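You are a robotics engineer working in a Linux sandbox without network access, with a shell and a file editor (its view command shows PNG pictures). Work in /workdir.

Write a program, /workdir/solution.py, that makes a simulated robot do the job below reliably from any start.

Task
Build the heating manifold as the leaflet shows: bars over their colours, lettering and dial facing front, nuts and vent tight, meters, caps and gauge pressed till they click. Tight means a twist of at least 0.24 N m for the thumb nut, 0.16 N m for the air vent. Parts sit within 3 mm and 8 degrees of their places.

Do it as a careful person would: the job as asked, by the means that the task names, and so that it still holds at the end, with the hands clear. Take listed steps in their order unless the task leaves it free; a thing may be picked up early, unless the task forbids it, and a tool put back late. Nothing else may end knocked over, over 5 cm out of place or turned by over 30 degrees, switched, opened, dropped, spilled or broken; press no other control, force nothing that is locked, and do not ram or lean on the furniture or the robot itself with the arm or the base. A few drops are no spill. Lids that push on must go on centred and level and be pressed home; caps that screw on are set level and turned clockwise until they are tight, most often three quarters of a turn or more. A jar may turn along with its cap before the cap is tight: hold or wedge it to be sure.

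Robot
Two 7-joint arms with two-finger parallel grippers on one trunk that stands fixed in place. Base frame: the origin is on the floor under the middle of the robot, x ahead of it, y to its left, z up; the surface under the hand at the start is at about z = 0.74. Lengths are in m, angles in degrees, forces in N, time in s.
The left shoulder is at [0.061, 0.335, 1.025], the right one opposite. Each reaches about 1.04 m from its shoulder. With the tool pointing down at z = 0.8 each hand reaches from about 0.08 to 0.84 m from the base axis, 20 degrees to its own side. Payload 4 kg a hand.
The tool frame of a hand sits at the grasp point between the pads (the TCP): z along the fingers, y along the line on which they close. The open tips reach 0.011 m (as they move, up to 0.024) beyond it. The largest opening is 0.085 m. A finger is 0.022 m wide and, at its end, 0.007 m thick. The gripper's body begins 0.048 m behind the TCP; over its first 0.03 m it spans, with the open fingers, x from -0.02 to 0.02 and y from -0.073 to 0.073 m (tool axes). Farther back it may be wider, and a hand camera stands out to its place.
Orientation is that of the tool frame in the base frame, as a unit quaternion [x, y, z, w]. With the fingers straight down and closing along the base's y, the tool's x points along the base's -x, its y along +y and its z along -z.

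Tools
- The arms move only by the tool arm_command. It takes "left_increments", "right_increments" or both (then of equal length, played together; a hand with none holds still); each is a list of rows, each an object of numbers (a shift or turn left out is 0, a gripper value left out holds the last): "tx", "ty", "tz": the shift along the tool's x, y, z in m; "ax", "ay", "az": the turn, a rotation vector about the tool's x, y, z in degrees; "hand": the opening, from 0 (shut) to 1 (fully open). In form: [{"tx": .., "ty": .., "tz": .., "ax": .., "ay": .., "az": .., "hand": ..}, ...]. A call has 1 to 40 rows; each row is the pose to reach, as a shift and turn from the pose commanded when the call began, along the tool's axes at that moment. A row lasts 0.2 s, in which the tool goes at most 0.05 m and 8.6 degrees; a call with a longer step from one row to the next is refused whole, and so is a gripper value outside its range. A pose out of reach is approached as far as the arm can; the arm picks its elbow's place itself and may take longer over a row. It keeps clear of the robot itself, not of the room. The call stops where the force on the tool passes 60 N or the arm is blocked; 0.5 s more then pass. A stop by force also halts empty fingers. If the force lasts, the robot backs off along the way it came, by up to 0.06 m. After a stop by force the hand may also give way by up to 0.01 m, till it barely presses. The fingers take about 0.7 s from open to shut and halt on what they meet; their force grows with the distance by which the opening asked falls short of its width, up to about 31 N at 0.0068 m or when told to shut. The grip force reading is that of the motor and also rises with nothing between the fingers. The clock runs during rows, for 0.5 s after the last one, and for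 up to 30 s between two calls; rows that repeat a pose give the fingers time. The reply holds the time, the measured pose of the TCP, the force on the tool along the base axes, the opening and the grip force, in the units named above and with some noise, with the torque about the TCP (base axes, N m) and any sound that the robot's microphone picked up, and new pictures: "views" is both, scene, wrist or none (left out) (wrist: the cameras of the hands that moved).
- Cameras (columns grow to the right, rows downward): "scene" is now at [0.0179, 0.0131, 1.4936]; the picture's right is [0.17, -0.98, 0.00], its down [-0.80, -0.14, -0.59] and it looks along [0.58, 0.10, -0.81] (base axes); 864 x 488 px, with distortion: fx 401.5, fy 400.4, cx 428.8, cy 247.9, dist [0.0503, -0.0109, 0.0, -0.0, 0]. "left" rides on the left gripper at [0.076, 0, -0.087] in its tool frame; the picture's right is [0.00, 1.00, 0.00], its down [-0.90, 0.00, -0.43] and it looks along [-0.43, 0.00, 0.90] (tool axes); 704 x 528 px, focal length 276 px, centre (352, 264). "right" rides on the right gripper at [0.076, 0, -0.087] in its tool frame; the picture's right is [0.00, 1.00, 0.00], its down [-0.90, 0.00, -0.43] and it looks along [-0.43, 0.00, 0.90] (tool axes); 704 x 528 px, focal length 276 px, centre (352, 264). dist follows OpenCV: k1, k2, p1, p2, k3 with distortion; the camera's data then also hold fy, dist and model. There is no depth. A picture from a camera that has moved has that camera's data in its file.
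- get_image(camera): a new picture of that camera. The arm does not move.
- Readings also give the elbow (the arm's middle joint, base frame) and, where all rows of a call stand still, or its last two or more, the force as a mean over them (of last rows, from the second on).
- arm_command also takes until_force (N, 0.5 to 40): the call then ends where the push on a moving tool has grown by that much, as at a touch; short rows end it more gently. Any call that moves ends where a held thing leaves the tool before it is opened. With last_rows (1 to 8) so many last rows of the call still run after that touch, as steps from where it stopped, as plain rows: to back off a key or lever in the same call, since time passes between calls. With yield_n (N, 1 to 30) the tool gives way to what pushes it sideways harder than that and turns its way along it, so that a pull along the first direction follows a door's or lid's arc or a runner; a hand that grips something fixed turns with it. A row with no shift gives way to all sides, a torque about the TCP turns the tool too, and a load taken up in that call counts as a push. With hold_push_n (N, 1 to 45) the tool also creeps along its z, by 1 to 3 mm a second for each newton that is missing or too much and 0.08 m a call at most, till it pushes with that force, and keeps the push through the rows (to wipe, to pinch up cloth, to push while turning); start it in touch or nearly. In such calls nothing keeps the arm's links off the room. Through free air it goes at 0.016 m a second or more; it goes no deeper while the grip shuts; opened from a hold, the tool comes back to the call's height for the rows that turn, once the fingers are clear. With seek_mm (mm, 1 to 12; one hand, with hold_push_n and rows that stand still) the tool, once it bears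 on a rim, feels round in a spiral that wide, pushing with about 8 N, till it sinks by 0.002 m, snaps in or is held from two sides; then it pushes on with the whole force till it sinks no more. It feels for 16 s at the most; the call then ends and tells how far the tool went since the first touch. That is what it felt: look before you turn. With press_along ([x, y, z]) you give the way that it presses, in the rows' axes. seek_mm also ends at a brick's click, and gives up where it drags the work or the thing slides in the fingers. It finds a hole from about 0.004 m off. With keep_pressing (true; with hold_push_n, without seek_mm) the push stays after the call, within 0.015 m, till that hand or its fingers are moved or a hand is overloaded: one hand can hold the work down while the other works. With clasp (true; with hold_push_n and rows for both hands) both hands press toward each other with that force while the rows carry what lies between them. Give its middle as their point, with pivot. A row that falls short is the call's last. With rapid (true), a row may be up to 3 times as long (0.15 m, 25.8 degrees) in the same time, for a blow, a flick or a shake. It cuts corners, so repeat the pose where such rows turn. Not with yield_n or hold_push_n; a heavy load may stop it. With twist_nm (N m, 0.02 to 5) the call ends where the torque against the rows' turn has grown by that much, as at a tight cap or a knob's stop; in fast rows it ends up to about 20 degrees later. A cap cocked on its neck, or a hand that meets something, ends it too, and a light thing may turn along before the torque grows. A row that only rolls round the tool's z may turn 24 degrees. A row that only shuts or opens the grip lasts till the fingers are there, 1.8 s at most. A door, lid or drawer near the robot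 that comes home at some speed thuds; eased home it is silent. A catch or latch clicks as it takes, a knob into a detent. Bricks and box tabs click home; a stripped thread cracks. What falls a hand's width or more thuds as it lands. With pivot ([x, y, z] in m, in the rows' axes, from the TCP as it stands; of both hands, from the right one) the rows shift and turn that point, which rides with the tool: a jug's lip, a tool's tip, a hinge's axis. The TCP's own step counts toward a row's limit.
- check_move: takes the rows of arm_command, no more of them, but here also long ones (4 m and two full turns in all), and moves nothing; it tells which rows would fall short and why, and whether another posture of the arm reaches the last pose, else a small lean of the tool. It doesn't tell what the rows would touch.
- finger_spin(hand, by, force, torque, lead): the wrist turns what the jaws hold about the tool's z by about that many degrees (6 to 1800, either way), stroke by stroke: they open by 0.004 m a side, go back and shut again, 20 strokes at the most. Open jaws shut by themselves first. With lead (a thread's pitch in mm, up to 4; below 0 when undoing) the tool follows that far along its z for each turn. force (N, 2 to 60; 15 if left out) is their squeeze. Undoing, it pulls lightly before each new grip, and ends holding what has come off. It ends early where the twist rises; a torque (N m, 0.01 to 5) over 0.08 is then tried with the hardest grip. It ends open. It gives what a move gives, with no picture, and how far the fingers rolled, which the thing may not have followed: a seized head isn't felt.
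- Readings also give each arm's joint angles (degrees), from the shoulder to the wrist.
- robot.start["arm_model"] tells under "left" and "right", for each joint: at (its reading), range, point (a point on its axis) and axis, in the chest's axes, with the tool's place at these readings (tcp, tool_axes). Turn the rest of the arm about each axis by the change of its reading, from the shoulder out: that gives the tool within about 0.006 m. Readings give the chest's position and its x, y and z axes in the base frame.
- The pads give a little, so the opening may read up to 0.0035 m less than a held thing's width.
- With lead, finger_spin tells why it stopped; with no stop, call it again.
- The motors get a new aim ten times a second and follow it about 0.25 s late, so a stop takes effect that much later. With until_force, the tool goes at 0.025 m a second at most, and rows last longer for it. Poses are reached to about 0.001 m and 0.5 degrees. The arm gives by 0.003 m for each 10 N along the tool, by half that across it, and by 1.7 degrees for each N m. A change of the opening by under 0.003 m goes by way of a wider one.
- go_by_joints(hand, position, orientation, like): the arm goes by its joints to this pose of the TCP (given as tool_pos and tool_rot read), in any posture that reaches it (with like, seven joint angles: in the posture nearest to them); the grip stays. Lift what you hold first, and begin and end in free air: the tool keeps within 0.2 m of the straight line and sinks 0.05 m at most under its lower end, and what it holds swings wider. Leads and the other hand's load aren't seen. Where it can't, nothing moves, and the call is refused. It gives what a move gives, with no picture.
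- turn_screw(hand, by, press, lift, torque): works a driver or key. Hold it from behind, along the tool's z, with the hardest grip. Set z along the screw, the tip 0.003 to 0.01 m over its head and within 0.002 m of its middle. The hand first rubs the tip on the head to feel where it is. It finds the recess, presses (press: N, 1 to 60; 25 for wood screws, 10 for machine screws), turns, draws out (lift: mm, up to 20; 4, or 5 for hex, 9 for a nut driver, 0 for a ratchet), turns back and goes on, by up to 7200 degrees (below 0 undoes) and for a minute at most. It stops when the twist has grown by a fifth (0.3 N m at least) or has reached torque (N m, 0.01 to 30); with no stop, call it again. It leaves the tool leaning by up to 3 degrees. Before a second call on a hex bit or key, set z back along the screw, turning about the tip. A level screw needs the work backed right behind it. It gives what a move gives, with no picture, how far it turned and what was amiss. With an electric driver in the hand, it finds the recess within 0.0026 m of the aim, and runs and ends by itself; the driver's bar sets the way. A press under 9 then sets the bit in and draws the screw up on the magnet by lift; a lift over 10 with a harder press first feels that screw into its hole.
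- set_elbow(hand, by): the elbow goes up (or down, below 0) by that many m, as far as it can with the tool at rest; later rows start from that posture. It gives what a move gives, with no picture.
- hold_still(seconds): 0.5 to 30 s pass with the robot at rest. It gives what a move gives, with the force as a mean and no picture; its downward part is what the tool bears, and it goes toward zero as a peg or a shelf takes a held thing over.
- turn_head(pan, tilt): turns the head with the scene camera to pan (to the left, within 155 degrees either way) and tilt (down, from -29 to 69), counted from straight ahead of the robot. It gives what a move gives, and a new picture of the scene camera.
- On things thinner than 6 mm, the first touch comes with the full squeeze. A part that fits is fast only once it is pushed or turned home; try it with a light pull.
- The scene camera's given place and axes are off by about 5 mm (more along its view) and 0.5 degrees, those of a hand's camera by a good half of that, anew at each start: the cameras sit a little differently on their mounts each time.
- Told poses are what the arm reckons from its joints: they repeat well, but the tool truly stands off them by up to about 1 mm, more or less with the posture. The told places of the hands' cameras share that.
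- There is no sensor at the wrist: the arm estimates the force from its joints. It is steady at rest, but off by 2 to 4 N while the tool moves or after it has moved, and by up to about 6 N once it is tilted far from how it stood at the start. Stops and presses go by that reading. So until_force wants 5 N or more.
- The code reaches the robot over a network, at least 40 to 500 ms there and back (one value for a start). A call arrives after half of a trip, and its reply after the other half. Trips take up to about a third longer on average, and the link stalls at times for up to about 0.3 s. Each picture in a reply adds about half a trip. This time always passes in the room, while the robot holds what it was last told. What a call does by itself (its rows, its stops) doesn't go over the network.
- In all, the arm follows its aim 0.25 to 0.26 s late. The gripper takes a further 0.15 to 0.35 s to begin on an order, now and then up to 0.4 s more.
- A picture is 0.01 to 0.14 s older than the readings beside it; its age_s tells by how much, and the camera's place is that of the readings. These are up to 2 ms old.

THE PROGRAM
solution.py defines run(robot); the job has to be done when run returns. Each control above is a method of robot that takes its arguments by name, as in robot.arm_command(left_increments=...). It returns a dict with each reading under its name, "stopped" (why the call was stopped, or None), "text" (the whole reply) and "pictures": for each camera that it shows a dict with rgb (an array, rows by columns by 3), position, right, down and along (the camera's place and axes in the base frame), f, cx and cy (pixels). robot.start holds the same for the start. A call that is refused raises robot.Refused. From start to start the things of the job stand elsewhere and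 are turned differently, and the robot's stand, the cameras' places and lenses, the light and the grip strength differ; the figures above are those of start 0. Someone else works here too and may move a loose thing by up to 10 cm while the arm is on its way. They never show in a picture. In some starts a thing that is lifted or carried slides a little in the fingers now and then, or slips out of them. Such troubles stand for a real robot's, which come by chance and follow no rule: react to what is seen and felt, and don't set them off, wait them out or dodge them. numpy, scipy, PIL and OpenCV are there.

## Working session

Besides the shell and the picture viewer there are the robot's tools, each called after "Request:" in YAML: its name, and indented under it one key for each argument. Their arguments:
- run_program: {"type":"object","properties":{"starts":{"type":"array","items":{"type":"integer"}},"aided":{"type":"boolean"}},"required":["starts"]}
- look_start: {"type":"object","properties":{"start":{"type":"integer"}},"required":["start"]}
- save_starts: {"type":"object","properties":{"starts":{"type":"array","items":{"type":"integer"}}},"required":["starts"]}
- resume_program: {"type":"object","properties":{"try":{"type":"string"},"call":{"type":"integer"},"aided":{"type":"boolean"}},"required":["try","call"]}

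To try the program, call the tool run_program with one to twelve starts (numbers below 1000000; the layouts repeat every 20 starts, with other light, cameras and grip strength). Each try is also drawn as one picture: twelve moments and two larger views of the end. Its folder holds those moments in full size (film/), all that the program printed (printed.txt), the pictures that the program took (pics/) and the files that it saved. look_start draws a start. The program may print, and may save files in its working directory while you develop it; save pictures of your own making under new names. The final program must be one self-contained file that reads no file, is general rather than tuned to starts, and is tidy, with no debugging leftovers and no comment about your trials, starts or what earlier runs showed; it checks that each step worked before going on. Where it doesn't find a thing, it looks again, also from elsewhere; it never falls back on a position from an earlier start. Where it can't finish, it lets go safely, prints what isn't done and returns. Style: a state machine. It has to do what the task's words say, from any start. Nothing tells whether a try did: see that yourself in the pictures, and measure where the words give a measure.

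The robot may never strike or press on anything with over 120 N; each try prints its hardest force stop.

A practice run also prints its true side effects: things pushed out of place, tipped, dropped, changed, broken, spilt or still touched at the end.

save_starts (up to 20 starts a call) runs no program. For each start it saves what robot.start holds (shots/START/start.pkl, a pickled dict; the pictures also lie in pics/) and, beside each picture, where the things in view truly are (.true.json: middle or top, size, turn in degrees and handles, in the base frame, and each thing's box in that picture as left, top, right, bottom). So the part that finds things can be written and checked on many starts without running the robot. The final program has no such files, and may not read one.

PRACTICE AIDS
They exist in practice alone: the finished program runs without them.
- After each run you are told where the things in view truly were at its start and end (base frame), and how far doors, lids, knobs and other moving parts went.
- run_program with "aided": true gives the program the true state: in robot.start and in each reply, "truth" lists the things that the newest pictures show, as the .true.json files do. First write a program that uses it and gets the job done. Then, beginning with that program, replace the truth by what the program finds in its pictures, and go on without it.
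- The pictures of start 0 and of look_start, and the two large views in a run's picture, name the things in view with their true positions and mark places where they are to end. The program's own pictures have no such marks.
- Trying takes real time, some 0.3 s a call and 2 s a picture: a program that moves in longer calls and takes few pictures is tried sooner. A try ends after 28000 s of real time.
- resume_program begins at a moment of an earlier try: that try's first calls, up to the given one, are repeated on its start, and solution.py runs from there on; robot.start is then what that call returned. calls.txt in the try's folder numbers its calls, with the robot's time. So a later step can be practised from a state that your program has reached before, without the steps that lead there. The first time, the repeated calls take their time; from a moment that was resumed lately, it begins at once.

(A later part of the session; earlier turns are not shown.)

```bash
cd /workdir && cat src/d_bench.py src/e_arm.py
```

```text
# ----------------------------------------------------------------------------
# What stands on the bench
# ----------------------------------------------------------------------------

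CELL = 5                 # of the height map
NOWHERE = pose(2000)     # stands for the pose of what has not been seen yet


@dataclass(eq=False)
class Thing:
    kind: Kind
    place: np.ndarray
    holder: "Thing" = None          # the bracket, rack or stand with which it goes; itself if it lies on one by chance

    def root(self):
        return self.holder or self

    def perched(self):
        self.holder = self
        return self

    def middle(self):
        return (self.place @ self.kind.shape.middle)[:3, 3]

    def upright_frame(self):
        return self.place @ self.kind.rest

    def footprint(self):
        return cv2.convexHull(np.float32(carry(self.place, self.kind.shape.corners)[:, :2]))

    def overlaps(self, other):
        return cv2.intersectConvexConvex(self.footprint(), other.footprint())[0] > 100

    def right_way_round(self, view, known):
        """This thing or its twin, as the picture tells, or else as it was known to be."""
        if not self.kind.twin:
            return self
        twin = Thing(self.kind.twin[0], self.place @ self.kind.twin[1])
        return max((self, twin), key=lambda thing: sense(view, thing.kind, thing.place) + 0.4 * any(
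            old.kind is thing.kind and alike(old.place, thing.place, 15, 90 if old.kind.repeat else 180) for old in known))

    def blends(self, other, view):
        """Whether the two cover much the same part of a picture."""
        hulls = [cv2.convexHull(np.float32(view.project(carry(thing.place, thing.kind.shape.corners))))
                 for thing in (self, other)]
        return cv2.intersectConvexConvex(*hulls)[0] > 0.5 * min(map(cv2.contourArea, hulls))


def turns(kind, step):
    return [pose(yaw=yaw) for yaw in np.arange(0, kind.repeat or 1, step)]


def spun(kind, place):
    """The pose changed about the thing's middle in the ways that its colours may not tell apart."""
    middle = pose(*kind.paint[0][1].mean(0)[:2])
    span = norm(carry(inv(middle), kind.shape.corners)[:, :2], axis=1).max()
    step = 180 if kind.part is STRAP else min(20, 500 / span)
    return [place @ middle @ turn @ inv(middle) for turn in turns(kind, step)]


def fit_part(views, kind, place, spread, blockers):
    """A part's best fit. A strap is also tried farther along itself, since its long edges match anywhere."""
    best = fit(views, kind.shape, place, spread, 4, blockers)
    if kind.part is STRAP:
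        best = best_fit(views, kind.shape, [best[0] @ pose(x) for x in (0, -6, 6)], spread, 4, blockers)
    return best


def resting(part, place):
    """A part at any pose, as the kind whose way of resting is nearest to that."""
    if part is COLLAR and tilt_of(place) > 90:
        place = place @ pose(z=part.shape.corners[:, 2].max(), pitch=180)
    spins = [pose(yaw=yaw) for yaw in range(0, 360, part.repeat if part.repeat > 60 else 15)]
    things = [Thing(part, place)] + [Thing(kind, place @ spin @ inv(kind.rest))
                                     for kind in FALLEN if kind.part is part for spin in spins]
    return min(things, key=lambda thing: round(tilt_of(thing.place)))


def cells(points):
    """Column and row of each point in the height map."""
    return np.int32(np.clip(np.rint(points[:, :2] / CELL) + [0, 200], 0, [239, 399]))


class Bench:
    def __init__(self):
        self.leaflet, self.bracket, self.rack = NOWHERE, Thing(BRACKET, NOWHERE), Thing(RACK, NOWHERE)
        bars = [Thing(kind, raised(NOWHERE, STAND_Z), Thing(STAND, NOWHERE)) for kind in BARS]
        self.things = [self.bracket, self.rack, *bars, *(bar.holder for bar in bars),
                       *(Thing(kind, NOWHERE @ slot, self.rack) for kind, slot in RACKED)]
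        self.missing = [self.rack, *(bar.holder for bar in bars)]   # holders that have to be found
        self.astray = set()                                         # parts that may have fallen over
        self.mirages = []                                           # parts that seemed to be at a spot but were not

    def located(self):
        return [thing for thing in self.things if thing.root() not in self.missing]

    def shapes(self, *without):
        return [(thing.kind.shape, thing.place) for thing in self.located() if thing not in without]

    def loose(self):
        return [thing for thing in self.things if thing.kind.grips and not thing.holder]

    def shift(self, thing, place):
        """Note a thing's new pose; all that goes with it follows. Returns the change."""
        change = place @ inv(thing.place)
        for other in self.things:
            if other.root() is thing.root():
                other.place = change @ other.place
        return change

    # -- room

    def floor(self, step):
        """Spots of the bench that the leaflet, the boxes and the walls leave free."""
        spots = dots(range(-660, 76, step), range(-620, 612, step), [0])
        return carry(self.leaflet, spots[(spots[:, 0] < -8) | (abs(spots[:, 1]) > 218)])

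    def relief(self, *without):
        """A map of how high things reach."""
        heights = np.full((400, 240), BENCH_Z, np.float32)
        solids = [carry(place, prism.corners) for shape, place in self.shapes(*without) + [(LEAFLET_STEPS, self.leaflet)]
                  for prism in shape.prisms]
        for corners in sorted(solids, key=lambda corners: corners[:, 2].max()):
            cv2.fillConvexPoly(heights, cv2.convexHull(cells(corners)), float(corners[:, 2].max()))
        return heights

    def free_spots(self, thing):
        """Places with room around them; first those that are nearest to both arms."""
        room = CELL * cv2.distanceTransform(np.uint8(self.relief(thing) <= BENCH_Z), cv2.DIST_L2, 5)
        spots = dots(range(350, 700, 10), range(-420, 421, 10), [BENCH_Z])
        room = room[tuple(cells(spots).T[::-1])] - norm(thing.kind.shape.corners[:, :2], axis=1).max()
        cost = norm(abs(spots[:, :2]) + [-60, 335], axis=1) + 5 * np.maximum(70 - room, 0)
        chosen = []
        for spot in spots[room > 8][np.argsort(cost[room > 8])]:
            if len(chosen) < 10 and all(norm(spot - other) > 80 for other in chosen):
                chosen.append(spot)
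        return chosen

    def way_out(self, thing, level, enough):
        """The short shift that gives a thing the most room, or enough, from all that is higher than `level`."""
        room = CELL * cv2.distanceTransform(np.uint8(self.relief(thing) < level), cv2.DIST_L2, 5)
        outline = carry(thing.place, thing.kind.shape.skin)
        shifts = np.vstack([np.c_[circle(distance), np.zeros(24)] for distance in (0, 8, 15, 25, 40)])
        scores = [min(room[tuple(cells(outline + shift).T[::-1])].min(), enough) - 0.1 * norm(shift) for shift in shifts]
        return pose(*shifts[np.argmax(scores)])

    def gaps(self, shape, place, *without):
        """How far the hand's shape at this pose stays from each thing near it."""
        gaps = [LEAFLET.shape.gap(carry(inv(self.leaflet) @ place, shape.skin)).min()]
        extent = norm(shape.corners @ place[:2, :3].T, axis=1).max()
        for other, where in self.shapes(*without):
            if apart(place, where) < other.radius + extent:
                relative = inv(where) @ place
                gaps.append(min(other.gap(carry(relative, shape.skin)).min(),
                                shape.gap(carry(inv(relative), other.skin)).min()))
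        return np.array(gaps)

    # -- finding things

    def clear(self, view, *without):
        """The pixels that no known thing but these covers."""
        return view.clear(self.shapes(*without) + [(Shape(LEAFLET.shape.drawn), self.leaflet)])

    def find_missing(self, views):
        """Look for the missing holders, each as a whole with what it holds."""
        for root in list(self.missing):
            group = [(thing.kind, inv(root.place) @ thing.place) for thing in self.things if thing.root() is root]
            shape = sum((kind.shape.moved(place) for kind, place in group[1:]), group[0][0].shape.moved(group[0][1]))
            paint = [(colour, carry(place, points)) for kind, place in group if kind.shape.radius > 100
                     for colour, points in kind.paint]
            whole = Kind("whole", shape, paint, 360 if root is self.bracket else 180)
            sights = [(view, self.clear(view, *self.loose())) for view in views]
            fits = [best_fit([min(views, key=lambda view: apart(view.place, place))], shape,
                             [place, place @ pose(yaw=180)], (6, 6, 0, 3), 12, self.shapes(*self.loose()))
                    for place in [root.place, *candidates(sights, whole, turns(whole, 5), self.floor(7), 0.55)[:3]]]
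            place, quality = max(fits, key=lambda result: result[1])
            if quality > 0.55:
                self.shift(root, place)
                self.missing.remove(root)

    def track(self, view, thing, reach, blockers=()):
        """Fit a large thing to a picture, within `reach` of its known pose; returns the change, or None."""
        place, quality = fit([view], thing.kind.shape, thing.place, (reach / 2, reach / 2, 1, reach / 8), reach,
                             self.shapes(thing) + list(blockers))
        return self.shift(thing, place) if quality > 0.38 else None

    def match(self, view, thing, spread, heights=(0,)):
        """Where a picture shows a part near its known pose, or that much higher; None if it doesn't."""
        kind, (colour, points) = thing.kind, thing.kind.paint[0]
        best, least = None, 0.3 if thing.holder else 0.45
        for height, yaw in itertools.product(heights, (0, 20, -20) if kind.repeat == 60 else (0,)):
            place, quality = fit([view], kind.shape, thing.place @ pose(z=height, yaw=yaw),
                                 (*spread, 6 * bool(kind.repeat)), 4, self.shapes(thing))
            score = quality * colour_share([(view, view.clear())], colour, carry(place, points)) - 0.08 * bool(height)
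            if score > least:
                best, least = place, score
        return best

    def check_rack(self, view, kinds):
        """Look whether parts of these kinds stand in their holes."""
        for kind, slot in RACKED:
            thing = Thing(kind, self.rack.place @ slot, self.rack)
            vacant = all(apart(thing.place, other.place) > 15 for other in self.things)
            if kind in kinds and vacant and self.match(view, thing, (2, 2, 0)) is not None:
                self.things.append(thing)

    def guesses(self, view, clear):
        """Kinds and poses that the colours of a picture suggest. Fallen parts are only told from nearby."""
        spots = self.floor(3)
        busy = cv2.dilate(np.uint8(clear & ~view.colours["bench"]), np.ones((5, 5)))
        spots = spots[view.read(busy, view.project(spots + [0, 0, 12])) > 0]
        distances = norm(spots - view.place[:3, 3], axis=1)
        for kind in (*SCATTERED, *(kind for kind in (METER, VENT, GAUGE, *FALLEN) if kind.part in self.astray)):
            near = distances < (520 if kind in SCATTERED else min(420, 1.7 * (view.place[2, 3] - BENCH_Z)))
            rests = turns(kind, 4 if kind.part is STRAP else 12 if kind.repeat > 60 else 60)
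            for place in candidates([(view, clear)], kind, rests, spots[near], 0.55):
                yield from ((kind, seed) for seed in spun(kind, place))

    def notice(self, view):
        """Bring the loose parts up to date with a picture; returns those that it shows."""
        known, clear = self.shapes(*self.loose()), self.clear(view, *self.loose())
        for thing in self.loose():
            if colour_share([(view, clear)], "bench", carry(thing.place, thing.kind.paint[0][1])) > 0.7:
                self.things.remove(thing)
        loose, found = self.loose(), []
        for kind, place in [(old.kind, old.place) for old in loose] + [*self.guesses(view, clear)]:
            whole = view.sees(carry(inv(view.place) @ place, kind.shape.skin[::3]))[1].mean() > 0.8
            if whole and stands_out(view, clear, kind, place) > 0.5:
                place, quality = fit_part([view], kind, place, (3, 3, 0, 10 * bool(kind.repeat)), known)
                distinct = stands_out(view, clear, kind, place)
                least = 0.6 if kind.part is STRAP and STRAP in self.astray else 0.7
                if quality > 0.5 and distinct > least and quality + distinct > least + 0.7:
                    thing = Thing(kind, place).right_way_round(view, loose)
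                    familiar = any(old.kind is thing.kind and apart(old.place, place) < 5 for old in loose)
                    found.append((quality + distinct + 0.1 * sense(view, thing.kind, thing.place) + 0.05 * familiar, thing))
        fresh = []
        for _, thing in sorted(found, key=lambda entry: -entry[0]):
            rivals = fresh + [old for old in loose if thing.kind.righting and old.kind.part is not thing.kind.part]
            if not any(thing.overlaps(other) or thing.blends(other, view) for other in rivals):
                fresh.append(thing)
        self.things = [old for old in self.things if old not in loose or not any(map(old.overlaps, fresh))] + fresh
        return fresh

    def find_perched(self, views, part, around, reach, hints=()):
        """Look in several pictures for a part that lies anyhow, as on something or against it.

        Returns how well the likeliest pose matches (0 to 1) and the thing at that pose, or None.
        """
        known, best = self.shapes(), (0.0, None)
        solids = known + [(LEAFLET.shape, self.leaflet)]
        scans = [Scan(view, solids) for view in views]
        spots = np.random.default_rng(0).uniform((-reach, -reach, 0), (reach, reach, 1), (1000 * reach, 3)) + [*around[:2], 0]
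        tops = cv2.dilate(self.relief(), np.ones((9, 9)))[tuple(cells(spots).T[::-1])] + 35
        spots[:, 2] = BENCH_Z + 8 + spots[:, 2] * (tops - BENCH_Z - 8)
        flips = [part.shape.middle @ flip @ inv(part.shape.middle) for flip in (pose(), pose(pitch=180), pose(yaw=180))]
        for seed, flip in itertools.product([*hints, *hunt(scans, part, spots)], flips[:2 + (part.repeat == 360)]):
            place, quality = fit_part(views, part, seed @ flip, (3, 3, 3, 10 * bool(part.repeat), 10, 10), known)
            seen, hits = np.array([scan.colours(part, place[None])[:, 0] for scan in scans]).T
            skin, thing = carry(place, part.shape.skin), resting(part, place)
            gap = min(skin[:, 2].min() - BENCH_Z, *(shape.gap(carry(inv(where), skin)).min() for shape, where in solids))
            score = quality * hits.sum() / max(seen.sum(), 0.5) * (1.3 if part in BARS else 1)
            new = all(kind is not part or norm(thing.middle() - spot) > 10 for kind, spot in self.mirages)
            if score > best[0] and np.sort(seen)[-2] > 0.2 and -7 < gap < 6 and new:
                best = score, thing
        return best
# ----------------------------------------------------------------------------
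# The arms
# ----------------------------------------------------------------------------

MOUNT = pose(76.3, 0, -86.5, pitch=-25.5) @ pose(yaw=90)   # the hand camera in the tool frame, as told
FARTHEST, NEAREST = 722.0, 270.0                           # of the wrist from the shoulder


class Setback(Exception):
    """A step did not go as planned."""


def course(stops, speed):
    """Rows of x, y, z, yaw, lean and roll from the first stop through the others, easing in and out of each leg."""
    rows = [stops[0]]
    for stop in stops[1:]:
        here = rows[-1]
        count = max(norm((stop - here)[:3]) / speed, norm((stop - here)[3:]) / 7.0)
        if count > 0.02:
            paces = np.ones(int(np.ceil(count + 0.8)))
            paces[[0, -1]] = 0.6
            rows += [here + share * (stop - here) for share in np.cumsum(paces) / paces.sum()]
    return np.array(rows)


def thinned(poses):
    """The way from the first pose on, with further poses wherever a step is too long for one row."""
    result = []
    for last, tool in zip(poses, poses[1:]):
        turn, shift = Rotation.from_matrix(last[:3, :3].T @ tool[:3, :3]).as_rotvec(), (tool - last)[:3, 3]
        count = int(max(np.degrees(norm(turn)) / 8.0, norm(shift) / 47.0)) + 1
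        result += [frame(last[:3, :3] @ Rotation.from_rotvec(turn * share).as_matrix(), last[:3, 3] + shift * share)
                   for share in np.arange(1, count + 1) / count]
    return result or poses


def expect_free(reply):
    if reply["stopped"]:
        raise Setback(reply["stopped"])


class Arm:
    def __init__(self, robot, side):
        self.robot, self.side = robot, side
        self.sign = 1 if side == "left" else -1
        model = robot.start["arm_model"][side]
        chest = frame(np.array(robot.start["chest axes"]).T, 1000 * np.array(robot.start["chest position"]))
        self.shoulder, elbow, wrist, tcp = carry(chest, 1000 * np.array([*model["point"][1::2], model["tcp"]]))
        self.upper, self.fore, self.hand = norm(elbow - self.shoulder), norm(wrist - elbow), norm(tcp - wrist)
        self.mount, self.bench_tint = MOUNT, None
        self.datum = np.zeros(3)    # the told position less the one that agrees with BENCH_Z
        self.calibrated = self.parked = self.clicked = False
        self.read(robot.start)

    def read(self, reply):
        self.reply = reply
        rotation = Rotation.from_quat(reply[self.side + "_tool_rot"])
        self.tool = frame(rotation.as_matrix(), 1000 * np.array(reply[self.side + "_tool_pos"]) - self.datum)
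        self.width = 1000 * reply[self.side + "_gripper_width"]
        self.joints = reply[self.side + "_joint angles"]
        self.clicked |= "snap" in str(reply.get("heard"))
        return reply

    def call(self, control, **arguments):
        self.parked = False
        try:
            return self.read(getattr(self.robot, control)(**arguments))
        except self.robot.Refused as refusal:
            raise Setback(f"{control} was refused: {refusal}")

    def view(self):
        """The hand camera's picture of the last reply."""
        picture = self.reply["pictures"][self.side]
        tool = frame((camera_place(picture) @ inv(MOUNT))[:3, :3], self.tool[:3, 3])
        view = View(picture, tool @ self.mount, [(gripper_shape(round(self.width), False), tool)], self.bench_tint)
        self.bench_tint = view.bench_tint
        return view

    # -- reach

    def wrist(self, tool):
        return tool[:3, 3] - self.hand * tool[:3, 2] - self.shoulder

    def winding(self, tool):
        """The hand's yaw from the arm's plane, 0 to 360; the last joint's stop lies at 0."""
        return (yaw_of(tool) - heading(self.wrist(tool))) % 360

    def wrist_angles(self, tool):
        """The last three joint angles at a pose, with the elbow on top; the second is below 0 if the wrist is bent back."""
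        wrist, upper, fore = self.wrist(tool), self.upper, self.fore
        reach = np.clip(norm(wrist), NEAREST / 2, FARTHEST)
        bend = np.degrees(np.arccos((reach ** 2 - upper ** 2 - fore ** 2) / (2 * upper * fore)))
        lift = np.degrees(np.arccos(wrist[2] / norm(wrist))
                          - np.arccos((reach ** 2 + upper ** 2 - fore ** 2) / (2 * reach * upper)))
        hand = pose(yaw=heading(wrist), pitch=lift + bend).T @ tool
        twist, nod, spin = heading(hand[:2, 2]), tilt_of(hand), heading([hand[2, 0], -hand[2, 1]])
        return (twist, nod, spin) if abs(twist) < 100 else (wrap(twist + 180), -nod, wrap(spin + 180))

    def within_reach(self, tool, about=None):
        """The pose tilted about a point (the TCP) just enough to be reached, and that tilt."""
        about = tool[:3, 3] if about is None else about
        outward = pose(*about, heading(about - self.shoulder))
        tilted, tilt = tool, 0.0
        while norm(self.wrist(tilted)) > FARTHEST and tilt < 50:
            tilt += 0.25
            tilted = outward @ pose(pitch=-tilt) @ inv(outward) @ tool
        return tilted, tilt

    def coordinates(self, tool=None):
        """x, y, z, yaw, lean and roll of a pose or of the hand, with the yaw counted so as not to cross the stop."""
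        winding = 180 - self.sign * self.joints[6] if tool is None else self.winding(tool)
        tool = self.tool if tool is None else tool
        yaw, pitch, roll = Rotation.from_matrix((tool @ pose(pitch=180))[:3, :3]).as_euler("ZYX", degrees=True)
        near = heading(self.wrist(tool)) + winding
        return np.array([*tool[:3, 3], near + wrap(yaw - near), -pitch, roll])

    # -- motion

    def follow(self, poses, opening=None, **options):
        """Go through the poses, one row each."""
        while poses:
            rows = []
            for tool in poses[:40]:
                step = inv(self.tool) @ tool
                turn = Rotation.from_matrix(step[:3, :3]).as_rotvec(degrees=True)
                if norm(turn) > 160:
                    break
                rows.append(dict(zip(("tx", "ty", "tz", "ax", "ay", "az"), map(float, [*step[:3, 3] / 1000, *turn]))))
                if opening is not None:
                    rows[-1]["hand"] = float(min(opening / FULL_OPENING, 1))
            poses = poses[len(rows):]
            extras = {key: value for key, value in options.items() if key != "views" or not poses}
            if self.call("arm_command", **{self.side + "_increments": rows}, **extras)["stopped"]:
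                break
        return self.reply

    def travel(self, target, clearance, cruise, depth, **options):
        """Go to the target, or above it, keeping the TCP over the height that `clearance` asks of each pose.

        The hand turns and crosses nearly upright, no deeper in than x = `depth`, and no lower than `cruise`;
        where that is None, as low as may be. A turn makes the elbow sag, so a long one is taken in legs.
        """
        def needed(stop):
            return clearance(self.within_reach(tool_pose(*stop[:2], max(stop[2], BENCH_Z + 150), *stop[3:]))[0])

        if tilt_of(target) < 130 and self.wrist_angles(target)[1] < 0 < self.joints[5]:
            bent = raised(target, needed(self.coordinates(target)) + 50 - target[2, 3])
            self.travel(tool_pose(*self.coordinates(bent)[:4]), clearance, cruise, depth)
            self.bend_wrist(bent)
        elif self.joints[5] < -15 and self.wrist_angles(target)[1] > 0:
            expect_free(self.line(raised(self.tool, 50), 30))
            self.bend_wrist(tool_pose(*self.coordinates()[:4]))
        here, there = self.coordinates(), self.coordinates(target)
        there[2] = max(there[2], needed(there))
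        corners = [np.r_[min(depth, stop[0]), stop[1:4], np.clip(stop[4:], -15, 15)] for stop in (here, there)]
        if norm((there - here)[:2]) < 50 and abs(wrap(there[3] - here[3])) < 20:
            corners, cruise, there[3] = [], 0.0, here[3] + wrap(there[3] - here[3])
        way = course([here, *corners, there], 38)
        between = [0.0, *map(needed, (way[1:] + way[:-1]) / 2), 0.0]
        lows = np.max([list(map(needed, way)), between[1:], between[:-1]], 0)
        if cruise is None:
            lows[0], lows[-1], way[:, 2] = max(lows[0], here[2]), there[2], min(here[2], there[2])
        else:
            lows[1:-1] = np.maximum(lows[1:-1], cruise)
        rows = np.arange(len(way))
        way[:, 2] = np.maximum(way[:, 2], (lows - 24 * np.maximum(abs(rows[:, None] - rows) - 0.5, 0)).max(1))
        stops = [*course([here, way[0]], 38)[1:], *way[1:], *course([way[-1], there], 38)[1:]]
        poses = [self.within_reach(tool_pose(*stop))[0] for stop in stops] or [self.tool]
        while poses:
            leg = list(itertools.takewhile(
                lambda tool: alike(poses[0], tool, np.inf, 62) and tilt_of(inv(poses[0]) @ tool) < 22, poses))
            poses = poses[len(leg):]
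            self.raise_elbow()
            expect_free(self.follow(thinned([self.tool] + leg), **({} if poses else options)))
        if not alike(self.tool, leg[-1], 9, 3):
            raise Setback(f"the {self.side} arm fell short of its goal")

    def line(self, target, speed, about=None, **options):
        """Straight to the target, tilted about a point if it is out of reach."""
        here, there = self.coordinates(), self.coordinates(self.within_reach(target, about)[0])
        there[3] = here[3] + wrap(there[3] - here[3])
        poses = [tool_pose(*stop) for stop in course([here, there], speed)]
        return self.follow(poses[1:] or poses, **options)

    def grip(self, opening, **options):
        return self.follow([self.tool], opening, **options)

    def raise_elbow(self):
        """Keep the elbow above the line from shoulder to wrist, away from walls."""
        if abs(self.joints[2]) > 25:
            self.call("set_elbow", hand=self.side, by=0.3)

    def twisted(self):
        """Whether the upper arm is turned so far about itself that the elbow would swing wide."""
        return abs(self.joints[2]) > 60

    def go_by_joints(self, target, like):
        expect_free(self.call("go_by_joints", hand=self.side, position=((target[:3, 3] + self.datum) / 1000).tolist(),
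                              orientation=Rotation.from_matrix(target[:3, :3]).as_quat().tolist(), like=[*map(float, like)]))

    def untwist(self):
        """With the upper arm upright, the first joint takes over the third one's turn."""
        with contextlib.suppress(Setback):
            self.go_by_joints(self.tool, [self.joints[0] - self.joints[2], 0, 0, *self.joints[3:]])

    def bend_wrist(self, target):
        """Go to a pose at which the wrist is bent the other way. Rows would swing the elbow round instead."""
        twist, nod, spin = self.wrist_angles(target)
        self.go_by_joints(target, [-self.sign * heading(self.wrist(target)), self.joints[1], 0, self.joints[3], 0, nod, self.joints[6]])
```

```bash
cd /workdir && sed -n 95,256p src/b_parts.py; sed -n 1,45p src/c_vision.py
```

```text
@dataclass(eq=False)
class Way:
    """Held by one of `grips` and let go at `release` from a spot, a part comes to rest there as `result`."""
    grips: list
    release: np.ndarray
    result: Kind


def dots(xs, ys, zs):
    return np.array(list(itertools.product(xs, ys, zs)), float)


def hoops(radius, *heights):
    return np.array([(x, y, z) for z in heights for x, y in circle(radius, sides=8)])


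def bracket_kind():
    stripes = [rectangle(220.3, 40.3, 0, side * ROW_Y) for side in (1, -1)]
    prisms = [Prism(rectangle(298.5, 162.8), 2.5, 12, stripes, step=4)]
    for x in (STUD_X, -STUD_X):
        prisms += [Prism(circle(3.8, x, sides=12), 67.5, 97.7), Prism(hexagon(13.8, x, first=30), 12, 67.5)]
        for y in (ROW_Y, -ROW_Y):
            outlines = [rectangle(45.8, 28, y, 26)]
            post = np.array([(16.5, 12), (22.9, 12), (22.9, 60), (19.9, 60), (16.5, 50)])
            outlines += [post * [side, 1] + [y, 0] for side in (1, -1)]
            prisms += [Prism(outline, x - 8.9, x + 8.9, place=ALONG_X, step=4) for outline in outlines]
    along = np.linspace(-106, 106, 8)
    around = np.r_[dots(along, (-88, 88), [6]), dots((-157, 157), (-75, 75), (0, 6))]
    paint = [("blue", dots(along, (29, 61), [12])), ("red", dots(along, (-29, -61), [12])),
             ("grey", np.r_[dots(along, (-20, 20), [12]), dots((-144, -115, 115, 144), (-76, -45, 45, 76), [12])]),
             ("bench", around)]
    return Kind("bracket", Shape(prisms), paint, 360)


def bar_kind(colour):
    prisms = [Prism(rectangle(272, 31.2), 0, 30.8, step=5)]
    for x, (outer, inner) in zip(PORT_X, [(12.9, 9.25)] * 3 + [(11.25, 6.8)]):
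        prisms.append(Prism(circle(outer, x), 30.8, 43.3, [circle(inner, x)]))
    for side in (1, -1):
        prisms.append(Prism(circle(20, 0, 15.8, 16), *sorted((side * 136, side * 145.4)), place=ALONG_X, step=6))
    prisms += [Prism(circle(8.2, x, sides=8), -20, 0) for x in PORT_X[:3]]
    shape = Shape(prisms, [Prism(rectangle(312, 26), 3, 28, step=8)])
    paint = [(colour, dots((-130, -115, -100, -53, -3, 49, 100, 115, 130), (-11, 11), (6, 26))),
             ("brass", np.r_[dots((-145, 145), (-9, 9), [20]), dots(PORT_X[:3], (-11, 11), [41])])]
    return Kind(colour + " bar", shape, paint, 360, grips(32, 8, ACROSS))


def leaflet_kind():
    """The leaflet, from the middle of its foot, with the boxes and the walls that it stands among."""
    board = Prism([(0, 0), (150, 260), (150, 0)], -212, 212, place=ALONG_Y, step=12)
    room = [Prism(rectangle(200, 1400, 180), 0, 62, step=200), Prism(rectangle(100, 1400, 210), 0, 900, step=200),
            Prism(rectangle(1400, 100, -400, 675), 0, 900, step=200)]
    across = np.linspace(-205, 205, 20)
    paint = [("grey", dots([3], across, [5])), ("bench", dots([-7], across, [0])),
             ("grey", dots([3], (-207, -200, -190, 190, 200, 207), [5])), ("bench", dots((4, 14, 24), (-222, 222), [0]))]
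    return Kind("leaflet", Shape([board], room), paint)


def rack_kind():
    shape = Shape([Prism(rectangle(240, 110), 0, 17, [circle(9.5, *hole) for hole in RACK_HOLES[4:7]], step=4)])
    top = dots((-113, -60, 0, 60, 113), (-48, -10, 10, 48), [17])
    around = np.r_[dots((-130, 130), (-40, 0, 40), [8]), dots((-100, -50, 0, 50), (-65, 70), [8])]
    return Kind("rack", shape, [("wood", top), ("bench", around)], 180)


def strap_kind():
    shape = Shape([Prism(rectangle(135, 20), 5.7, 15.7, [circle(4.8)], [circle(4.8)], step=4),
                   *(Prism(rectangle(5.5, 20, x), 0, 5.7) for x in (-64.75, 64.75))])
    paint = [("grey", dots((-66, -63, -45, -20, 20, 45, 63, 66), (-7, 7), (8, 14))),
             ("bench", np.r_[dots((-78, -74, 74, 78), (-4, 4), [10]), dots((-50, 50), (-22, 22), [10])])]
    return Kind("strap", shape, paint, 180, grips(20, 3, ACROSS, offsets=(0, 25, -25, 45, -45)))


BRACKET, LEAFLET, RACK, STRAP = bracket_kind(), leaflet_kind(), rack_kind(), strap_kind()
RED_BAR, BLUE_BAR = BARS = bar_kind("red"), bar_kind("blue")
LEAFLET_STEPS = Shape([], [Prism(rectangle(10, 424, x - 5), 0, x * 260 / 150, step=200) for x in range(10, 151, 10)]
                      + LEAFLET.shape.plain[:1])
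STAND = Kind("stand", Shape([], [Prism(rectangle(270, 72), 0, 3, step=8),
                                 *(Prism(rectangle(16, width, x, y), 0, top, step=8) for x in (117, -117)
                                   for width, y, top in ((46, 0, STAND_Z), (4, 21, 36), (4, -21, 36)))]), [])
NUT = Kind("thumb nut", Shape([Prism(circle(8.5, sides=16), 0, 5.8, under=[circle(4.26, sides=12)]),
                               Prism(circle(15.5), 5.8, 17.7, [circle(4.26, sides=12)])]),
           [("black", hoops(12, 8, 15))], 0, grips(31, 4))
INSERT = Kind("insert", Shape([Prism(circle(8.55, sides=16), 0, 12.7), Prism(hexagon(20), 12.7, 24, step=1.5)],
                              [Prism(circle(1.7, sides=6), 24, 30)]),
              [("brass", hoops(6.5, 4, 14, 22))], 60, grips(20, 14.5, range(30, 390, 60)))
CAP = Kind("cap", Shape([Prism(circle(16.8), 0, 36.5, under=[circle(13.1)])]),
           [("blue", hoops(13, 5, 20, 34))], 0, grips(33.6, 16),
           [Sign(pose(pitch=180), 14.5, most=0.78), Sign(pose(z=37), 14.5, least=0.78)])
COLLAR = Kind("collar", Shape([Prism(circle(16.8), 0, 24, [circle(13.1)], [circle(13.1)])]),
              [("red", hoops(15, 6, 14, 22))], 0, grips(33.6, 8))
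METER = Kind("meter", Shape([Prism(circle(8.55, sides=16), 0, 12), Prism(hexagon(22), 12, 22, step=1.5),
                             Prism(circle(8, sides=16), 22, 60)]),
             [("glass", hoops(5, 36, 46, 56)), ("brass", hoops(9, 17))], 60, grips(16, 23.5))
VENT = Kind("air vent", Shape([Prism(circle(6.3, sides=12), 0, 12), Prism(circle(14), 21, 55),
                               Prism(circle(3.6, sides=12), 55, 63.5)], [Prism(circle(10, sides=12), 12, 21)]),
            [("brass", hoops(11, 25, 38, 51))], 0, grips(31, 31))
GAUGE = Kind("gauge", Shape([Prism(circle(6.3, sides=12), 0, 12), Prism(circle(8, sides=12), 12, 26),
                             Prism(circle(22.8, 0, 48), -11, 11, place=ALONG_Y)]),
             [("black", dots((-13, 0, 13), (-7, 7), (36, 48, 60))), ("brass", hoops(4, 3, 20))], 360, grips(22, 38, ACROSS),
             [Sign(pose(0, -11, 48, roll=90), 0, least=0.95), Sign(pose(0, 11, 48, roll=-90), 0, most=0.95)])
SCATTERED = (STRAP, NUT, INSERT, CAP, COLLAR)
RACKED = [(kind, pose(*hole, RACK_Z, 30 * (kind is METER)))
          for kind, hole in zip((METER, METER, METER, GAUGE, VENT), RACK_HOLES[:4] + RACK_HOLES[7:])]


def fallen(kind, name, rest, repeat, plain_grips, righting=None):
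    """The kind as it is when its upright frame lies at `rest`."""
    paint = [(colour, carry(rest, points)) for colour, points in kind.paint]
    signs = [replace(sign, place=rest @ sign.place) for sign in kind.signs]
    return Kind(f"{kind.name} {name}", kind.shape.moved(rest), paint, repeat, plain_grips, signs, kind, righting, rest)


def turning_grips(width, tip, turn=90, offsets=(0,)):
    """Grips that lean toward -x, so that a part can be turned by this angle with that side going up."""
    leans = [lean for lean in (0, 15, 30, 45, 60) if turn - lean <= 65]
    return [grip for yaw, side in ((0, 1), (180, -1))
            for grip in grips(width, tip, [yaw], side * np.array(leans), offsets, best_lean=turn / 2)]


def lying(kind, width, axis, waist, tilt=90, spin=0, name="on its side"):
    """A part whose top has tipped toward -x; `axis` is the height of the point `waist` above its foot."""
    rest = pose(z=axis, pitch=-tilt) @ pose(z=-waist, yaw=spin)
    tip, length = max(2.0, axis - 12), kind.shape.corners[:, 2].max()
    across = grips(width, tip, ACROSS) + grips(width, tip, ACROSS, offsets=(6, -6), slack=7)
    aslant = [replace(grip, cost=grip.cost + 20) for grip in grips(width, tip, (25, 155, 205, 335), slack=20)]
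    along = grips(length, tip, (90, 270), offsets=[waist - length / 2], best_lean=-10) if abs(tilt - 90) < 10 else []
    return fallen(kind, name, rest, 360, across + aslant + along, Way(turning_grips(width, tip, tilt), inv(rest), kind))


def upturned(side, width, axis, waist, tip, tilt=180):
    """A part on its head. It is righted by way of its `side`."""
    rest, level = pose(z=axis, pitch=-tilt) @ pose(z=-waist), tilt == 180
    return fallen(side.part, "upside down", rest, 0 if level else 360, grips(width, tip, ALL_ROUND if level else ACROSS),
                  Way(turning_grips(width, tip, tilt - 90), side.rest @ inv(rest), side))


LYING_CAP, LYING_NUT, LYING_INSERT = lying(CAP, 33.6, 16.8, 20), lying(NUT, 31, 15.5, 12), lying(INSERT, 21.5, 10, 18)
UPTURNED_CAP = upturned(LYING_CAP, 33.6, 17, 20, 9)
DIAL_UP = lying(GAUGE, 45.5, 11, 48, spin=90, name="on its back")
DIAL_DOWN = lying(GAUGE, 45.5, 11, 48, spin=-90, name="on its face")
DIAL_RIGHT = lying(GAUGE, 22, 22.8, 48, 69.5, name="on its rim")
DIAL_LEFT = lying(GAUGE, 22, 22.8, 48, 69.5, 180, "on its other rim")
SIDEWAYS_STRAP = fallen(
    STRAP, "on its side", pose(0, -10.7, 10, roll=-90), 360, grips(10, 6, ACROSS, offsets=(0, 30, -30)),
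    Way(grips(10, 12, ACROSS, [0], (0, 30, -30), slack=7), pose(0, 10, 0, roll=54) @ pose(0, 10.7), STRAP))
SIDEWAYS_STRAP.paint[0] = "grey", SIDEWAYS_STRAP.paint[0][1] * [1, 1, 0] + [0, 0, 19]   # its faces mirror the bench
UPTURNED_STRAP = fallen(STRAP, "upside down", pose(z=15.7, pitch=180), 180, STRAP.grips,
                        Way(turning_grips(20, 1.5, 110, [-48]), pose(-44, 0, 65.5, pitch=110) @ pose(z=-5), STRAP))
LYING_CAP.twin, GAUGE.twin = (LYING_CAP, pose(3.5, yaw=180)), (GAUGE, pose(yaw=180))
for one, other in ((CAP, UPTURNED_CAP), (STRAP, UPTURNED_STRAP), (DIAL_UP, DIAL_DOWN), (DIAL_RIGHT, DIAL_LEFT)):
    one.twin, other.twin = (other, pose()), (one, pose())
FALLEN = [
    LYING_CAP, UPTURNED_CAP, lying(COLLAR, 33.6, 16.8, 14), lying(METER, 16, 9.7, 38, 94), lying(VENT, 31, 15, 38),
    LYING_NUT, upturned(LYING_NUT, 31, 5.7, 12, 2), lying(NUT, 31, 14.6, 12, 41, name="askew"),
    LYING_INSERT, upturned(LYING_INSERT, 21.5, 10.7, 18, 2, 144), DIAL_UP, DIAL_DOWN, DIAL_RIGHT, DIAL_LEFT,
    SIDEWAYS_STRAP, UPTURNED_STRAP,
]


# ----------------------------------------------------------------------------
# Pictures: finding things by their colours and fitting shapes to their edges
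# ----------------------------------------------------------------------------

def camera_place(picture):
    axes = Rotation.from_matrix(np.array([picture["right"], picture["down"], picture["along"]]).T)
    return frame(axes.as_matrix(), 1000 * np.array(picture["position"]))


class View:
    """A picture, the place of its camera, and the shapes that stand in the way, each with its pose."""

    def __init__(self, picture, place, blockers=(), bench_tint=None):
        self.place, self.blockers = place, list(blockers)
        self.focal = np.array([picture["f"], picture.get("fy", picture["f"])])
        self.centre = np.array([picture["cx"], picture["cy"]]) - 0.5
        self.dist = np.array(picture.get("dist", np.zeros(5)), float)
        rgb = np.float32(picture["rgb"])
        self.size = np.array(rgb.shape[1::-1])
        self.lab = cv2.GaussianBlur(cv2.cvtColor(rgb / 255, cv2.COLOR_RGB2Lab), (0, 0), 0.6)
        logs = np.log(cv2.GaussianBlur(rgb, (0, 0), 0.7) + 4)
        tints = logs[..., ::2] - logs[..., 1:2]
        if bench_tint is None:
            pixels, shown = self.sees(carry(inv(place), dots(range(280, 700, 10), range(-500, 500, 10), [BENCH_Z])))
            bench_tint = np.median(self.read(tints, pixels[shown]), 0)
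        self.bench_tint = bench_tint
        red, blue = np.moveaxis(tints - bench_tint, 2, 0)
        self.colours = {"bench": (abs(red) < 0.07) & (abs(blue) < 0.11),
                        "wood": (red > 0.06) & (red < 0.35) & (blue < 0.0),
                        "grey": (red < 0.03) & (red > -0.3) & (blue > 0.11) & (blue < 0.5),
                        "glass": (red < 0.2) & (blue > 0.06) & (blue < 0.5),
                        "blue": (blue > 0.5) | (red < -0.3) & (blue > 0.3),
                        "red": (red > 0.3) & (blue > -0.2),
                        "brass": blue < -0.25}
        self.light = self.lab[..., 0] / np.median(self.lab[..., 0][self.colours["bench"]])
        self.colours["black"] = self.colours["grey"] | self.colours["bench"] & (self.light < 0.45)

    def read(self, image, pixels):
        columns, rows = np.moveaxis(np.clip(np.rint(pixels), 0, self.size - 1).astype(int), -1, 0)
        return image[rows, columns]

    def pixels(self, points):
        """Pixels of points given in the camera's frame."""
        flat = points[..., :2] / np.maximum(points[..., 2:], 1.0)
        if self.dist.any():
```

```bash
cd /workdir && cat src/f_plan.py
```

```text
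# ----------------------------------------------------------------------------
# The leaflet's steps, and choosing an arm and a grip for each move
# ----------------------------------------------------------------------------

@dataclass(eq=False)
class Job:
    name: str
    kind: Kind
    base: "Job"             # whose part carries this one; None for the bracket
    seat: np.ndarray        # in the frame of that part
    entry: float            # it may first touch this far above its seat
    short: float = 4.5      # and it is on once it is this near
    clicks: bool = False
    twist: float = 0.0      # N m that it has to resist once it is screwed tight
    thread: float = 0.0     # it rests this far above its seat before it is screwed down
    thing: Thing = None     # the part, once it is set on
    turning: bool = False   # it has been turned onto its thread
    fast: bool = False      # it has clicked, is tight or needs neither
    sure: bool = False      # it has been seen or felt there since
    done: bool = False


def leaflet_jobs():
    red = Job("red bar", RED_BAR, None, pose(0, -ROW_Y, CRADLE_Z), 22)
    blue = Job("blue bar", BLUE_BAR, None, pose(0, ROW_Y, CRADLE_Z), 22)
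    studs, ports = list(enumerate((-STUD_X, STUD_X), 1)), list(enumerate(PORT_X[:3], 1))
    return [red, blue,
            *(Job(f"strap {n}", STRAP, None, pose(x, 0, 66, 90), 27, 2.0) for n, x in studs),
            *(Job(f"thumb nut {n}", NUT, None, pose(x, 0, 81.7), 17, twist=0.24, thread=7.5) for n, x in studs),
            *(Job(f"insert {n}", INSERT, blue, pose(x, 0, 31, 30), 13) for n, x in ports),
            *(Job(f"cap {n}", CAP, blue, pose(x, 0, 30), 32, clicks=True) for n, x in ports),
            Job("air vent", VENT, blue, pose(PORT_X[3], 0, 32), 13, twist=0.16, thread=4.9),
            *(Job(f"meter {n}", METER, red, pose(x, 0, 32, 30), 13, clicks=True) for n, x in ports),
            *(Job(f"collar {n}", COLLAR, red, pose(x, 0, 30), 62) for n, x in ports),
            Job("gauge", GAUGE, red, pose(PORT_X[3], 0, 32), 13, clicks=True)]


@dataclass(eq=False)
class Plan:
    arm: Arm
    thing: Thing
    grip: Grip
    goal: np.ndarray        # the thing's pose as it is let go
    result: Thing = None    # what then stands on the bench or in stock; None on the manifold
    swing: int = 0          # how far the hand can turn it to either side
    rough: bool = False     # any hold will do


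def same_poses(kind, place):
    """The poses at which a kind is as it is at this one."""
    return [place @ pose(yaw=yaw) for yaw in range(0, 360, kind.repeat or 15)]


def squeezed(held, grip):
    """The pose in the tool's frame that a part takes as the fingers centre and square it."""
    pinch = (grip.place @ grip.pinch())[:3, 3]
    turn = Rotation.align_vectors([[0, 1, 0]], [held[:3, :3] @ grip.place[:3, 1]])[0].as_matrix() @ held[:3, :3]
    return frame(turn, carry(held, pinch) * [1, 0, 1] - turn @ pinch)


def makeshift_grips(thing):
    """Pinches from any side and on any end of a thing, wherever it is not much wider just beside the pads."""
    skin, middle, result = carry(thing.place, thing.kind.shape.skin), thing.middle(), []
    start = pose(*middle[:2], max(skin[:, 2].min() + 2, middle[2] - 8), yaw_of(thing.place))
    for grip, x, z, roll in itertools.product(grips(0, 0, leans=(0, 12, -12, 27, -27)), (0, 8, -8, 16, -16, 24, -24),
                                              (0, 7), (0, 12, -12)):
        pinch = start @ pose(z=z, yaw=yaw_of(grip.place)) @ pose(x, yaw=-yaw_of(grip.place)) @ grip.place @ grip.pinch()
        pinch = pinch @ pose(roll=roll)
        points = carry(inv(pinch), skin)
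        between, near = (points[(abs(points[:, 0]) < 9 + more) & (points[:, 2] < INSET + more), 1] for more in (-1, 3))
        if len(between) > 3 and max(9, np.ptp(near) - 7) < (width := np.ptp(between)) < 70:
            tool = pinch @ pose(0, between.min() + width / 2, INSET - gripper_tip(width))
            cost = grip.cost / 2 + abs(x) + z + abs(roll) + width / 2 + 2 * (np.ptp(near) - width)
            result.append(Grip(inv(thing.place) @ tool, width, round(width + 10), cost))
    return result


def reach_in(kind, grip):
    """How far the hand has to back out of a grip to be clear of the part."""
    points = carry(inv(grip.place), kind.shape.skin)
    return gripper_tip(grip.width) - points[abs(points[:, 0]) < 20, 2].min() + 5


def posture_cost(arm, tool, rise, most_tilt, bent_back):
    """How awkward a pose is for an arm that must also reach `rise` higher; infinite if it cannot."""
    wrist = arm.wrist(tool)
    across = max(0.0, -arm.sign * tool[1, 3], -arm.sign * (wrist + arm.shoulder)[1])
    ahead = (wrist + arm.shoulder)[0] - across / 2
    if across > 270 or ahead < 100 or not NEAREST < norm(wrist) < FARTHEST + 6 * most_tilt:
        return np.inf
    twist, nod, spin = arm.wrist_angles(tool)
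    tilt = arm.within_reach(raised(tool, rise))[1] / most_tilt
    if tilt > 1 or not (20 <= nod <= 112 or bent_back and nod < -20) or abs(spin) > 145 or not 35 <= arm.winding(tool) <= 325:
        return np.inf
    return 20 * tilt + 80 * tilt ** 2 + (spin / 60) ** 2 + (twist / 40) ** 2 + (across / 100) ** 2 + 20 * (nod < 0)


class Planner:
    """Weighs the ways to take one thing and to set it down. Tool poses that have failed count against a way."""

    def __init__(self, bench, arms, thing, failed):
        self.bench, self.arms, self.thing, self.failed = bench, arms, thing, failed
        self.known = {}

    def crowding(self, grip, tool):
        hand = gripper_shape(grip.opening)
        if carry(tool, hand.corners)[:, 2].min() < BENCH_Z + 1:
            return np.inf
        gaps = self.bench.gaps(hand, tool, self.thing)
        return np.inf if gaps.min() < 1 else 0.5 * (np.maximum(9 - gaps, 0) ** 2).sum()

    def cost(self, arm, grip, place, rise, most_tilt):
        tool = place @ grip.place
        key = (arm, grip.opening, rise, most_tilt, np.int32(np.rint(tool * 50)).tobytes())
            cost = posture_cost(arm, tool, rise, most_tilt, self.thing.kind in BARS and tilt_of(tool) < 130)
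            if cost < np.inf:
                failures = sum(other is arm and alike(tool, where, 25, 25) for other, where in self.failed)
                cost += self.crowding(grip, tool) + (60 * failures if failures < 2 else np.inf)
            self.known[key] = cost

    def best(self, grips, goals, rise, most_tilt=8):
        """The best plan among the grips and the goals, each a pose and what results there; or None."""
        least, best = np.inf, None
        for grip, arm in itertools.product(sorted(grips, key=lambda grip: grip.cost), self.arms):
            if grip.cost >= least:
                break
            first = grip.cost + self.cost(arm, grip, self.thing.place, 15, most_tilt)
            for goal, result in goals:
                if first < least and (total := first + self.cost(arm, grip, goal, rise, 3.5)) < least:
                    least, best = total, Plan(arm, self.thing, grip, goal, result)
        return best

    def to_seat(self, seat, rise):
        kind = self.thing.kind
        return self.best(kind.grips, [(goal, None) for goal in same_poses(kind, seat)], rise)

    def fetch_bar(self, seat, rise):
        """A move for a bar that has been dropped. It need not be met squarely, since the fingers square it.

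        One that is on its side is held by its top and bottom, and let go on a stand so far turned that it drops upright.
        """
        bench, kind, place = self.bench, self.thing.kind, self.thing.place
        if tilt_of(place) < 55:
            return self.best([replace(grip, opening=55) for grip in kind.grips], [(seat, None)], rise, 8 + tilt_of(place))
        side, holders = np.sign(place[2, 1]), [thing.holder for thing in bench.things]
        turned = pose(z=15.4, roll=-90 * side) @ pose(z=-15.4)
        sideways = [replace(grip, place=turned @ grip.place) for grip in grips(31, 19, ACROSS, [0], [-3], slack=20)]
        beds = [seat] + [raised(stand.place, STAND_Z) for stand in bench.located() if stand.kind is STAND and stand not in holders]
        beds = [bed @ pose(yaw=yaw) for bed in beds for yaw in ACROSS]
        tipped = pose(0, -6 * side, 21.4, roll=32 * side) @ pose(z=-15.4)
        return self.best(sideways, [(bed @ tipped, Thing(kind, bed).perched()) for bed in beds], 15, 20)

    def righting_cost(self, kind, place):
        """How awkward it is to right a part on the spot."""
        goals = [pose(*place[:3, 3], yaw) @ kind.righting.release for yaw in range(0, 360, 30)]
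        return min(grip.cost + self.cost(arm, grip, place, 15, 8) + min(self.cost(arm, grip, goal, 15, 3.5) for goal in goals)
                   for grip in kind.righting.grips for arm in self.arms)

    def to_bench(self, way):
        """A move to a free spot, if possible such that the next one can be made from there."""
        thing = self.thing
        spots = [spot for spot in self.bench.free_spots(thing)
                 if way.result is not thing.kind or norm(spot - thing.place[:3, 3]) > 30]
        for handy, choice in itertools.product((True, False), (spots[:3], spots[3:])):
            results = [Thing(way.result, pose(*spot, yaw)) for spot in choice for yaw in range(0, 360, 30)]
            if handy and way.result.righting:
                results = [result for result in results if self.righting_cost(way.result, result.place) < 60]
            plan = self.best(way.grips, [(result.place @ way.release, result) for result in results], 15)
            if plan:
                return plan
        return None

    def next_move(self, seat, rise):
        """Straight to the seat if that can be done, else turned upright or brought to a better spot."""
        thing, kind = self.thing, self.thing.kind
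        if kind in BARS:
            return self.fetch_bar(seat, rise) if thing.holder is thing else self.to_seat(seat, rise)
        if kind.righting:
            thing.place = min(same_poses(kind, thing.place), key=lambda place: self.righting_cost(kind, place))
        plan = self.to_bench(kind.righting) if kind.righting else self.to_seat(seat, rise)
        cramped = plan and kind.righting and self.crowding(plan.grip, thing.place @ plan.grip.place) > 8 and all(
            norm(spot - thing.place[:3, 3]) > 25 for spot in self.bench.free_spots(thing))
        if not plan or cramped or thing.holder is thing:
            return self.aside() or plan or self.aside(makeshift=True) or self.to_drag()
        return plan

    def aside(self, makeshift=False):
        """A move to a free spot, the same way up."""
        thing = self.thing
        plan = self.to_bench(Way(makeshift_grips(thing) if makeshift else thing.kind.grips, pose(), thing.kind))
        return plan and replace(plan, rough=makeshift or thing.holder is thing)

    def to_drag(self):
        """For a thing that leaves no room for a grip: the shut fingers press on its top and draw it into the open."""
        kind, place = self.thing.kind, self.thing.place
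        goal = self.bench.way_out(self.thing, place[2, 3] + 5, 35) @ place
        touches = grips(0, kind.shape.corners[:, 2].max(), leans=(0, 15, -15), slack=0) if apart(goal, place) > 5 else []
        middle = pose(*kind.paint[0][1].mean(0)[:2])
        return self.best([replace(grip, place=middle @ grip.place) for grip in touches], [(goal, self.thing)], 15)

    def in_place(self):
        """A grip on the thing where it sits."""
        return self.best(self.thing.kind.grips, [(self.thing.place, None)], 0)

    def to_turn(self):
        """The grip on a round thing that allows the longest strokes about its axis."""
        plans, spot = [], self.thing.place[:3, 3]
        for arm, grip in itertools.product(self.arms, self.thing.kind.grips):
            if abs(wrap(yaw_of(grip.place) - 180)) < 1:
                grip, place = replace(grip, opening=round(grip.width + 9)), pose(*spot, heading(spot - arm.shoulder))
                costs = np.cumsum([sum(self.cost(arm, grip, place @ pose(yaw=side * yaw), 0, 2.5) for side in (1, -1))
                                   for yaw in range(0, 76, 15)])
                steps = np.isfinite(costs).sum() - 1
                if steps >= 2:
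                    plans.append((grip.cost + costs[steps] / steps / 4 - 10 * steps, Plan(arm, self.thing, grip, place, swing=15 * steps)))
        return min(plans, key=lambda entry: entry[0], default=(0, None))[1]
```

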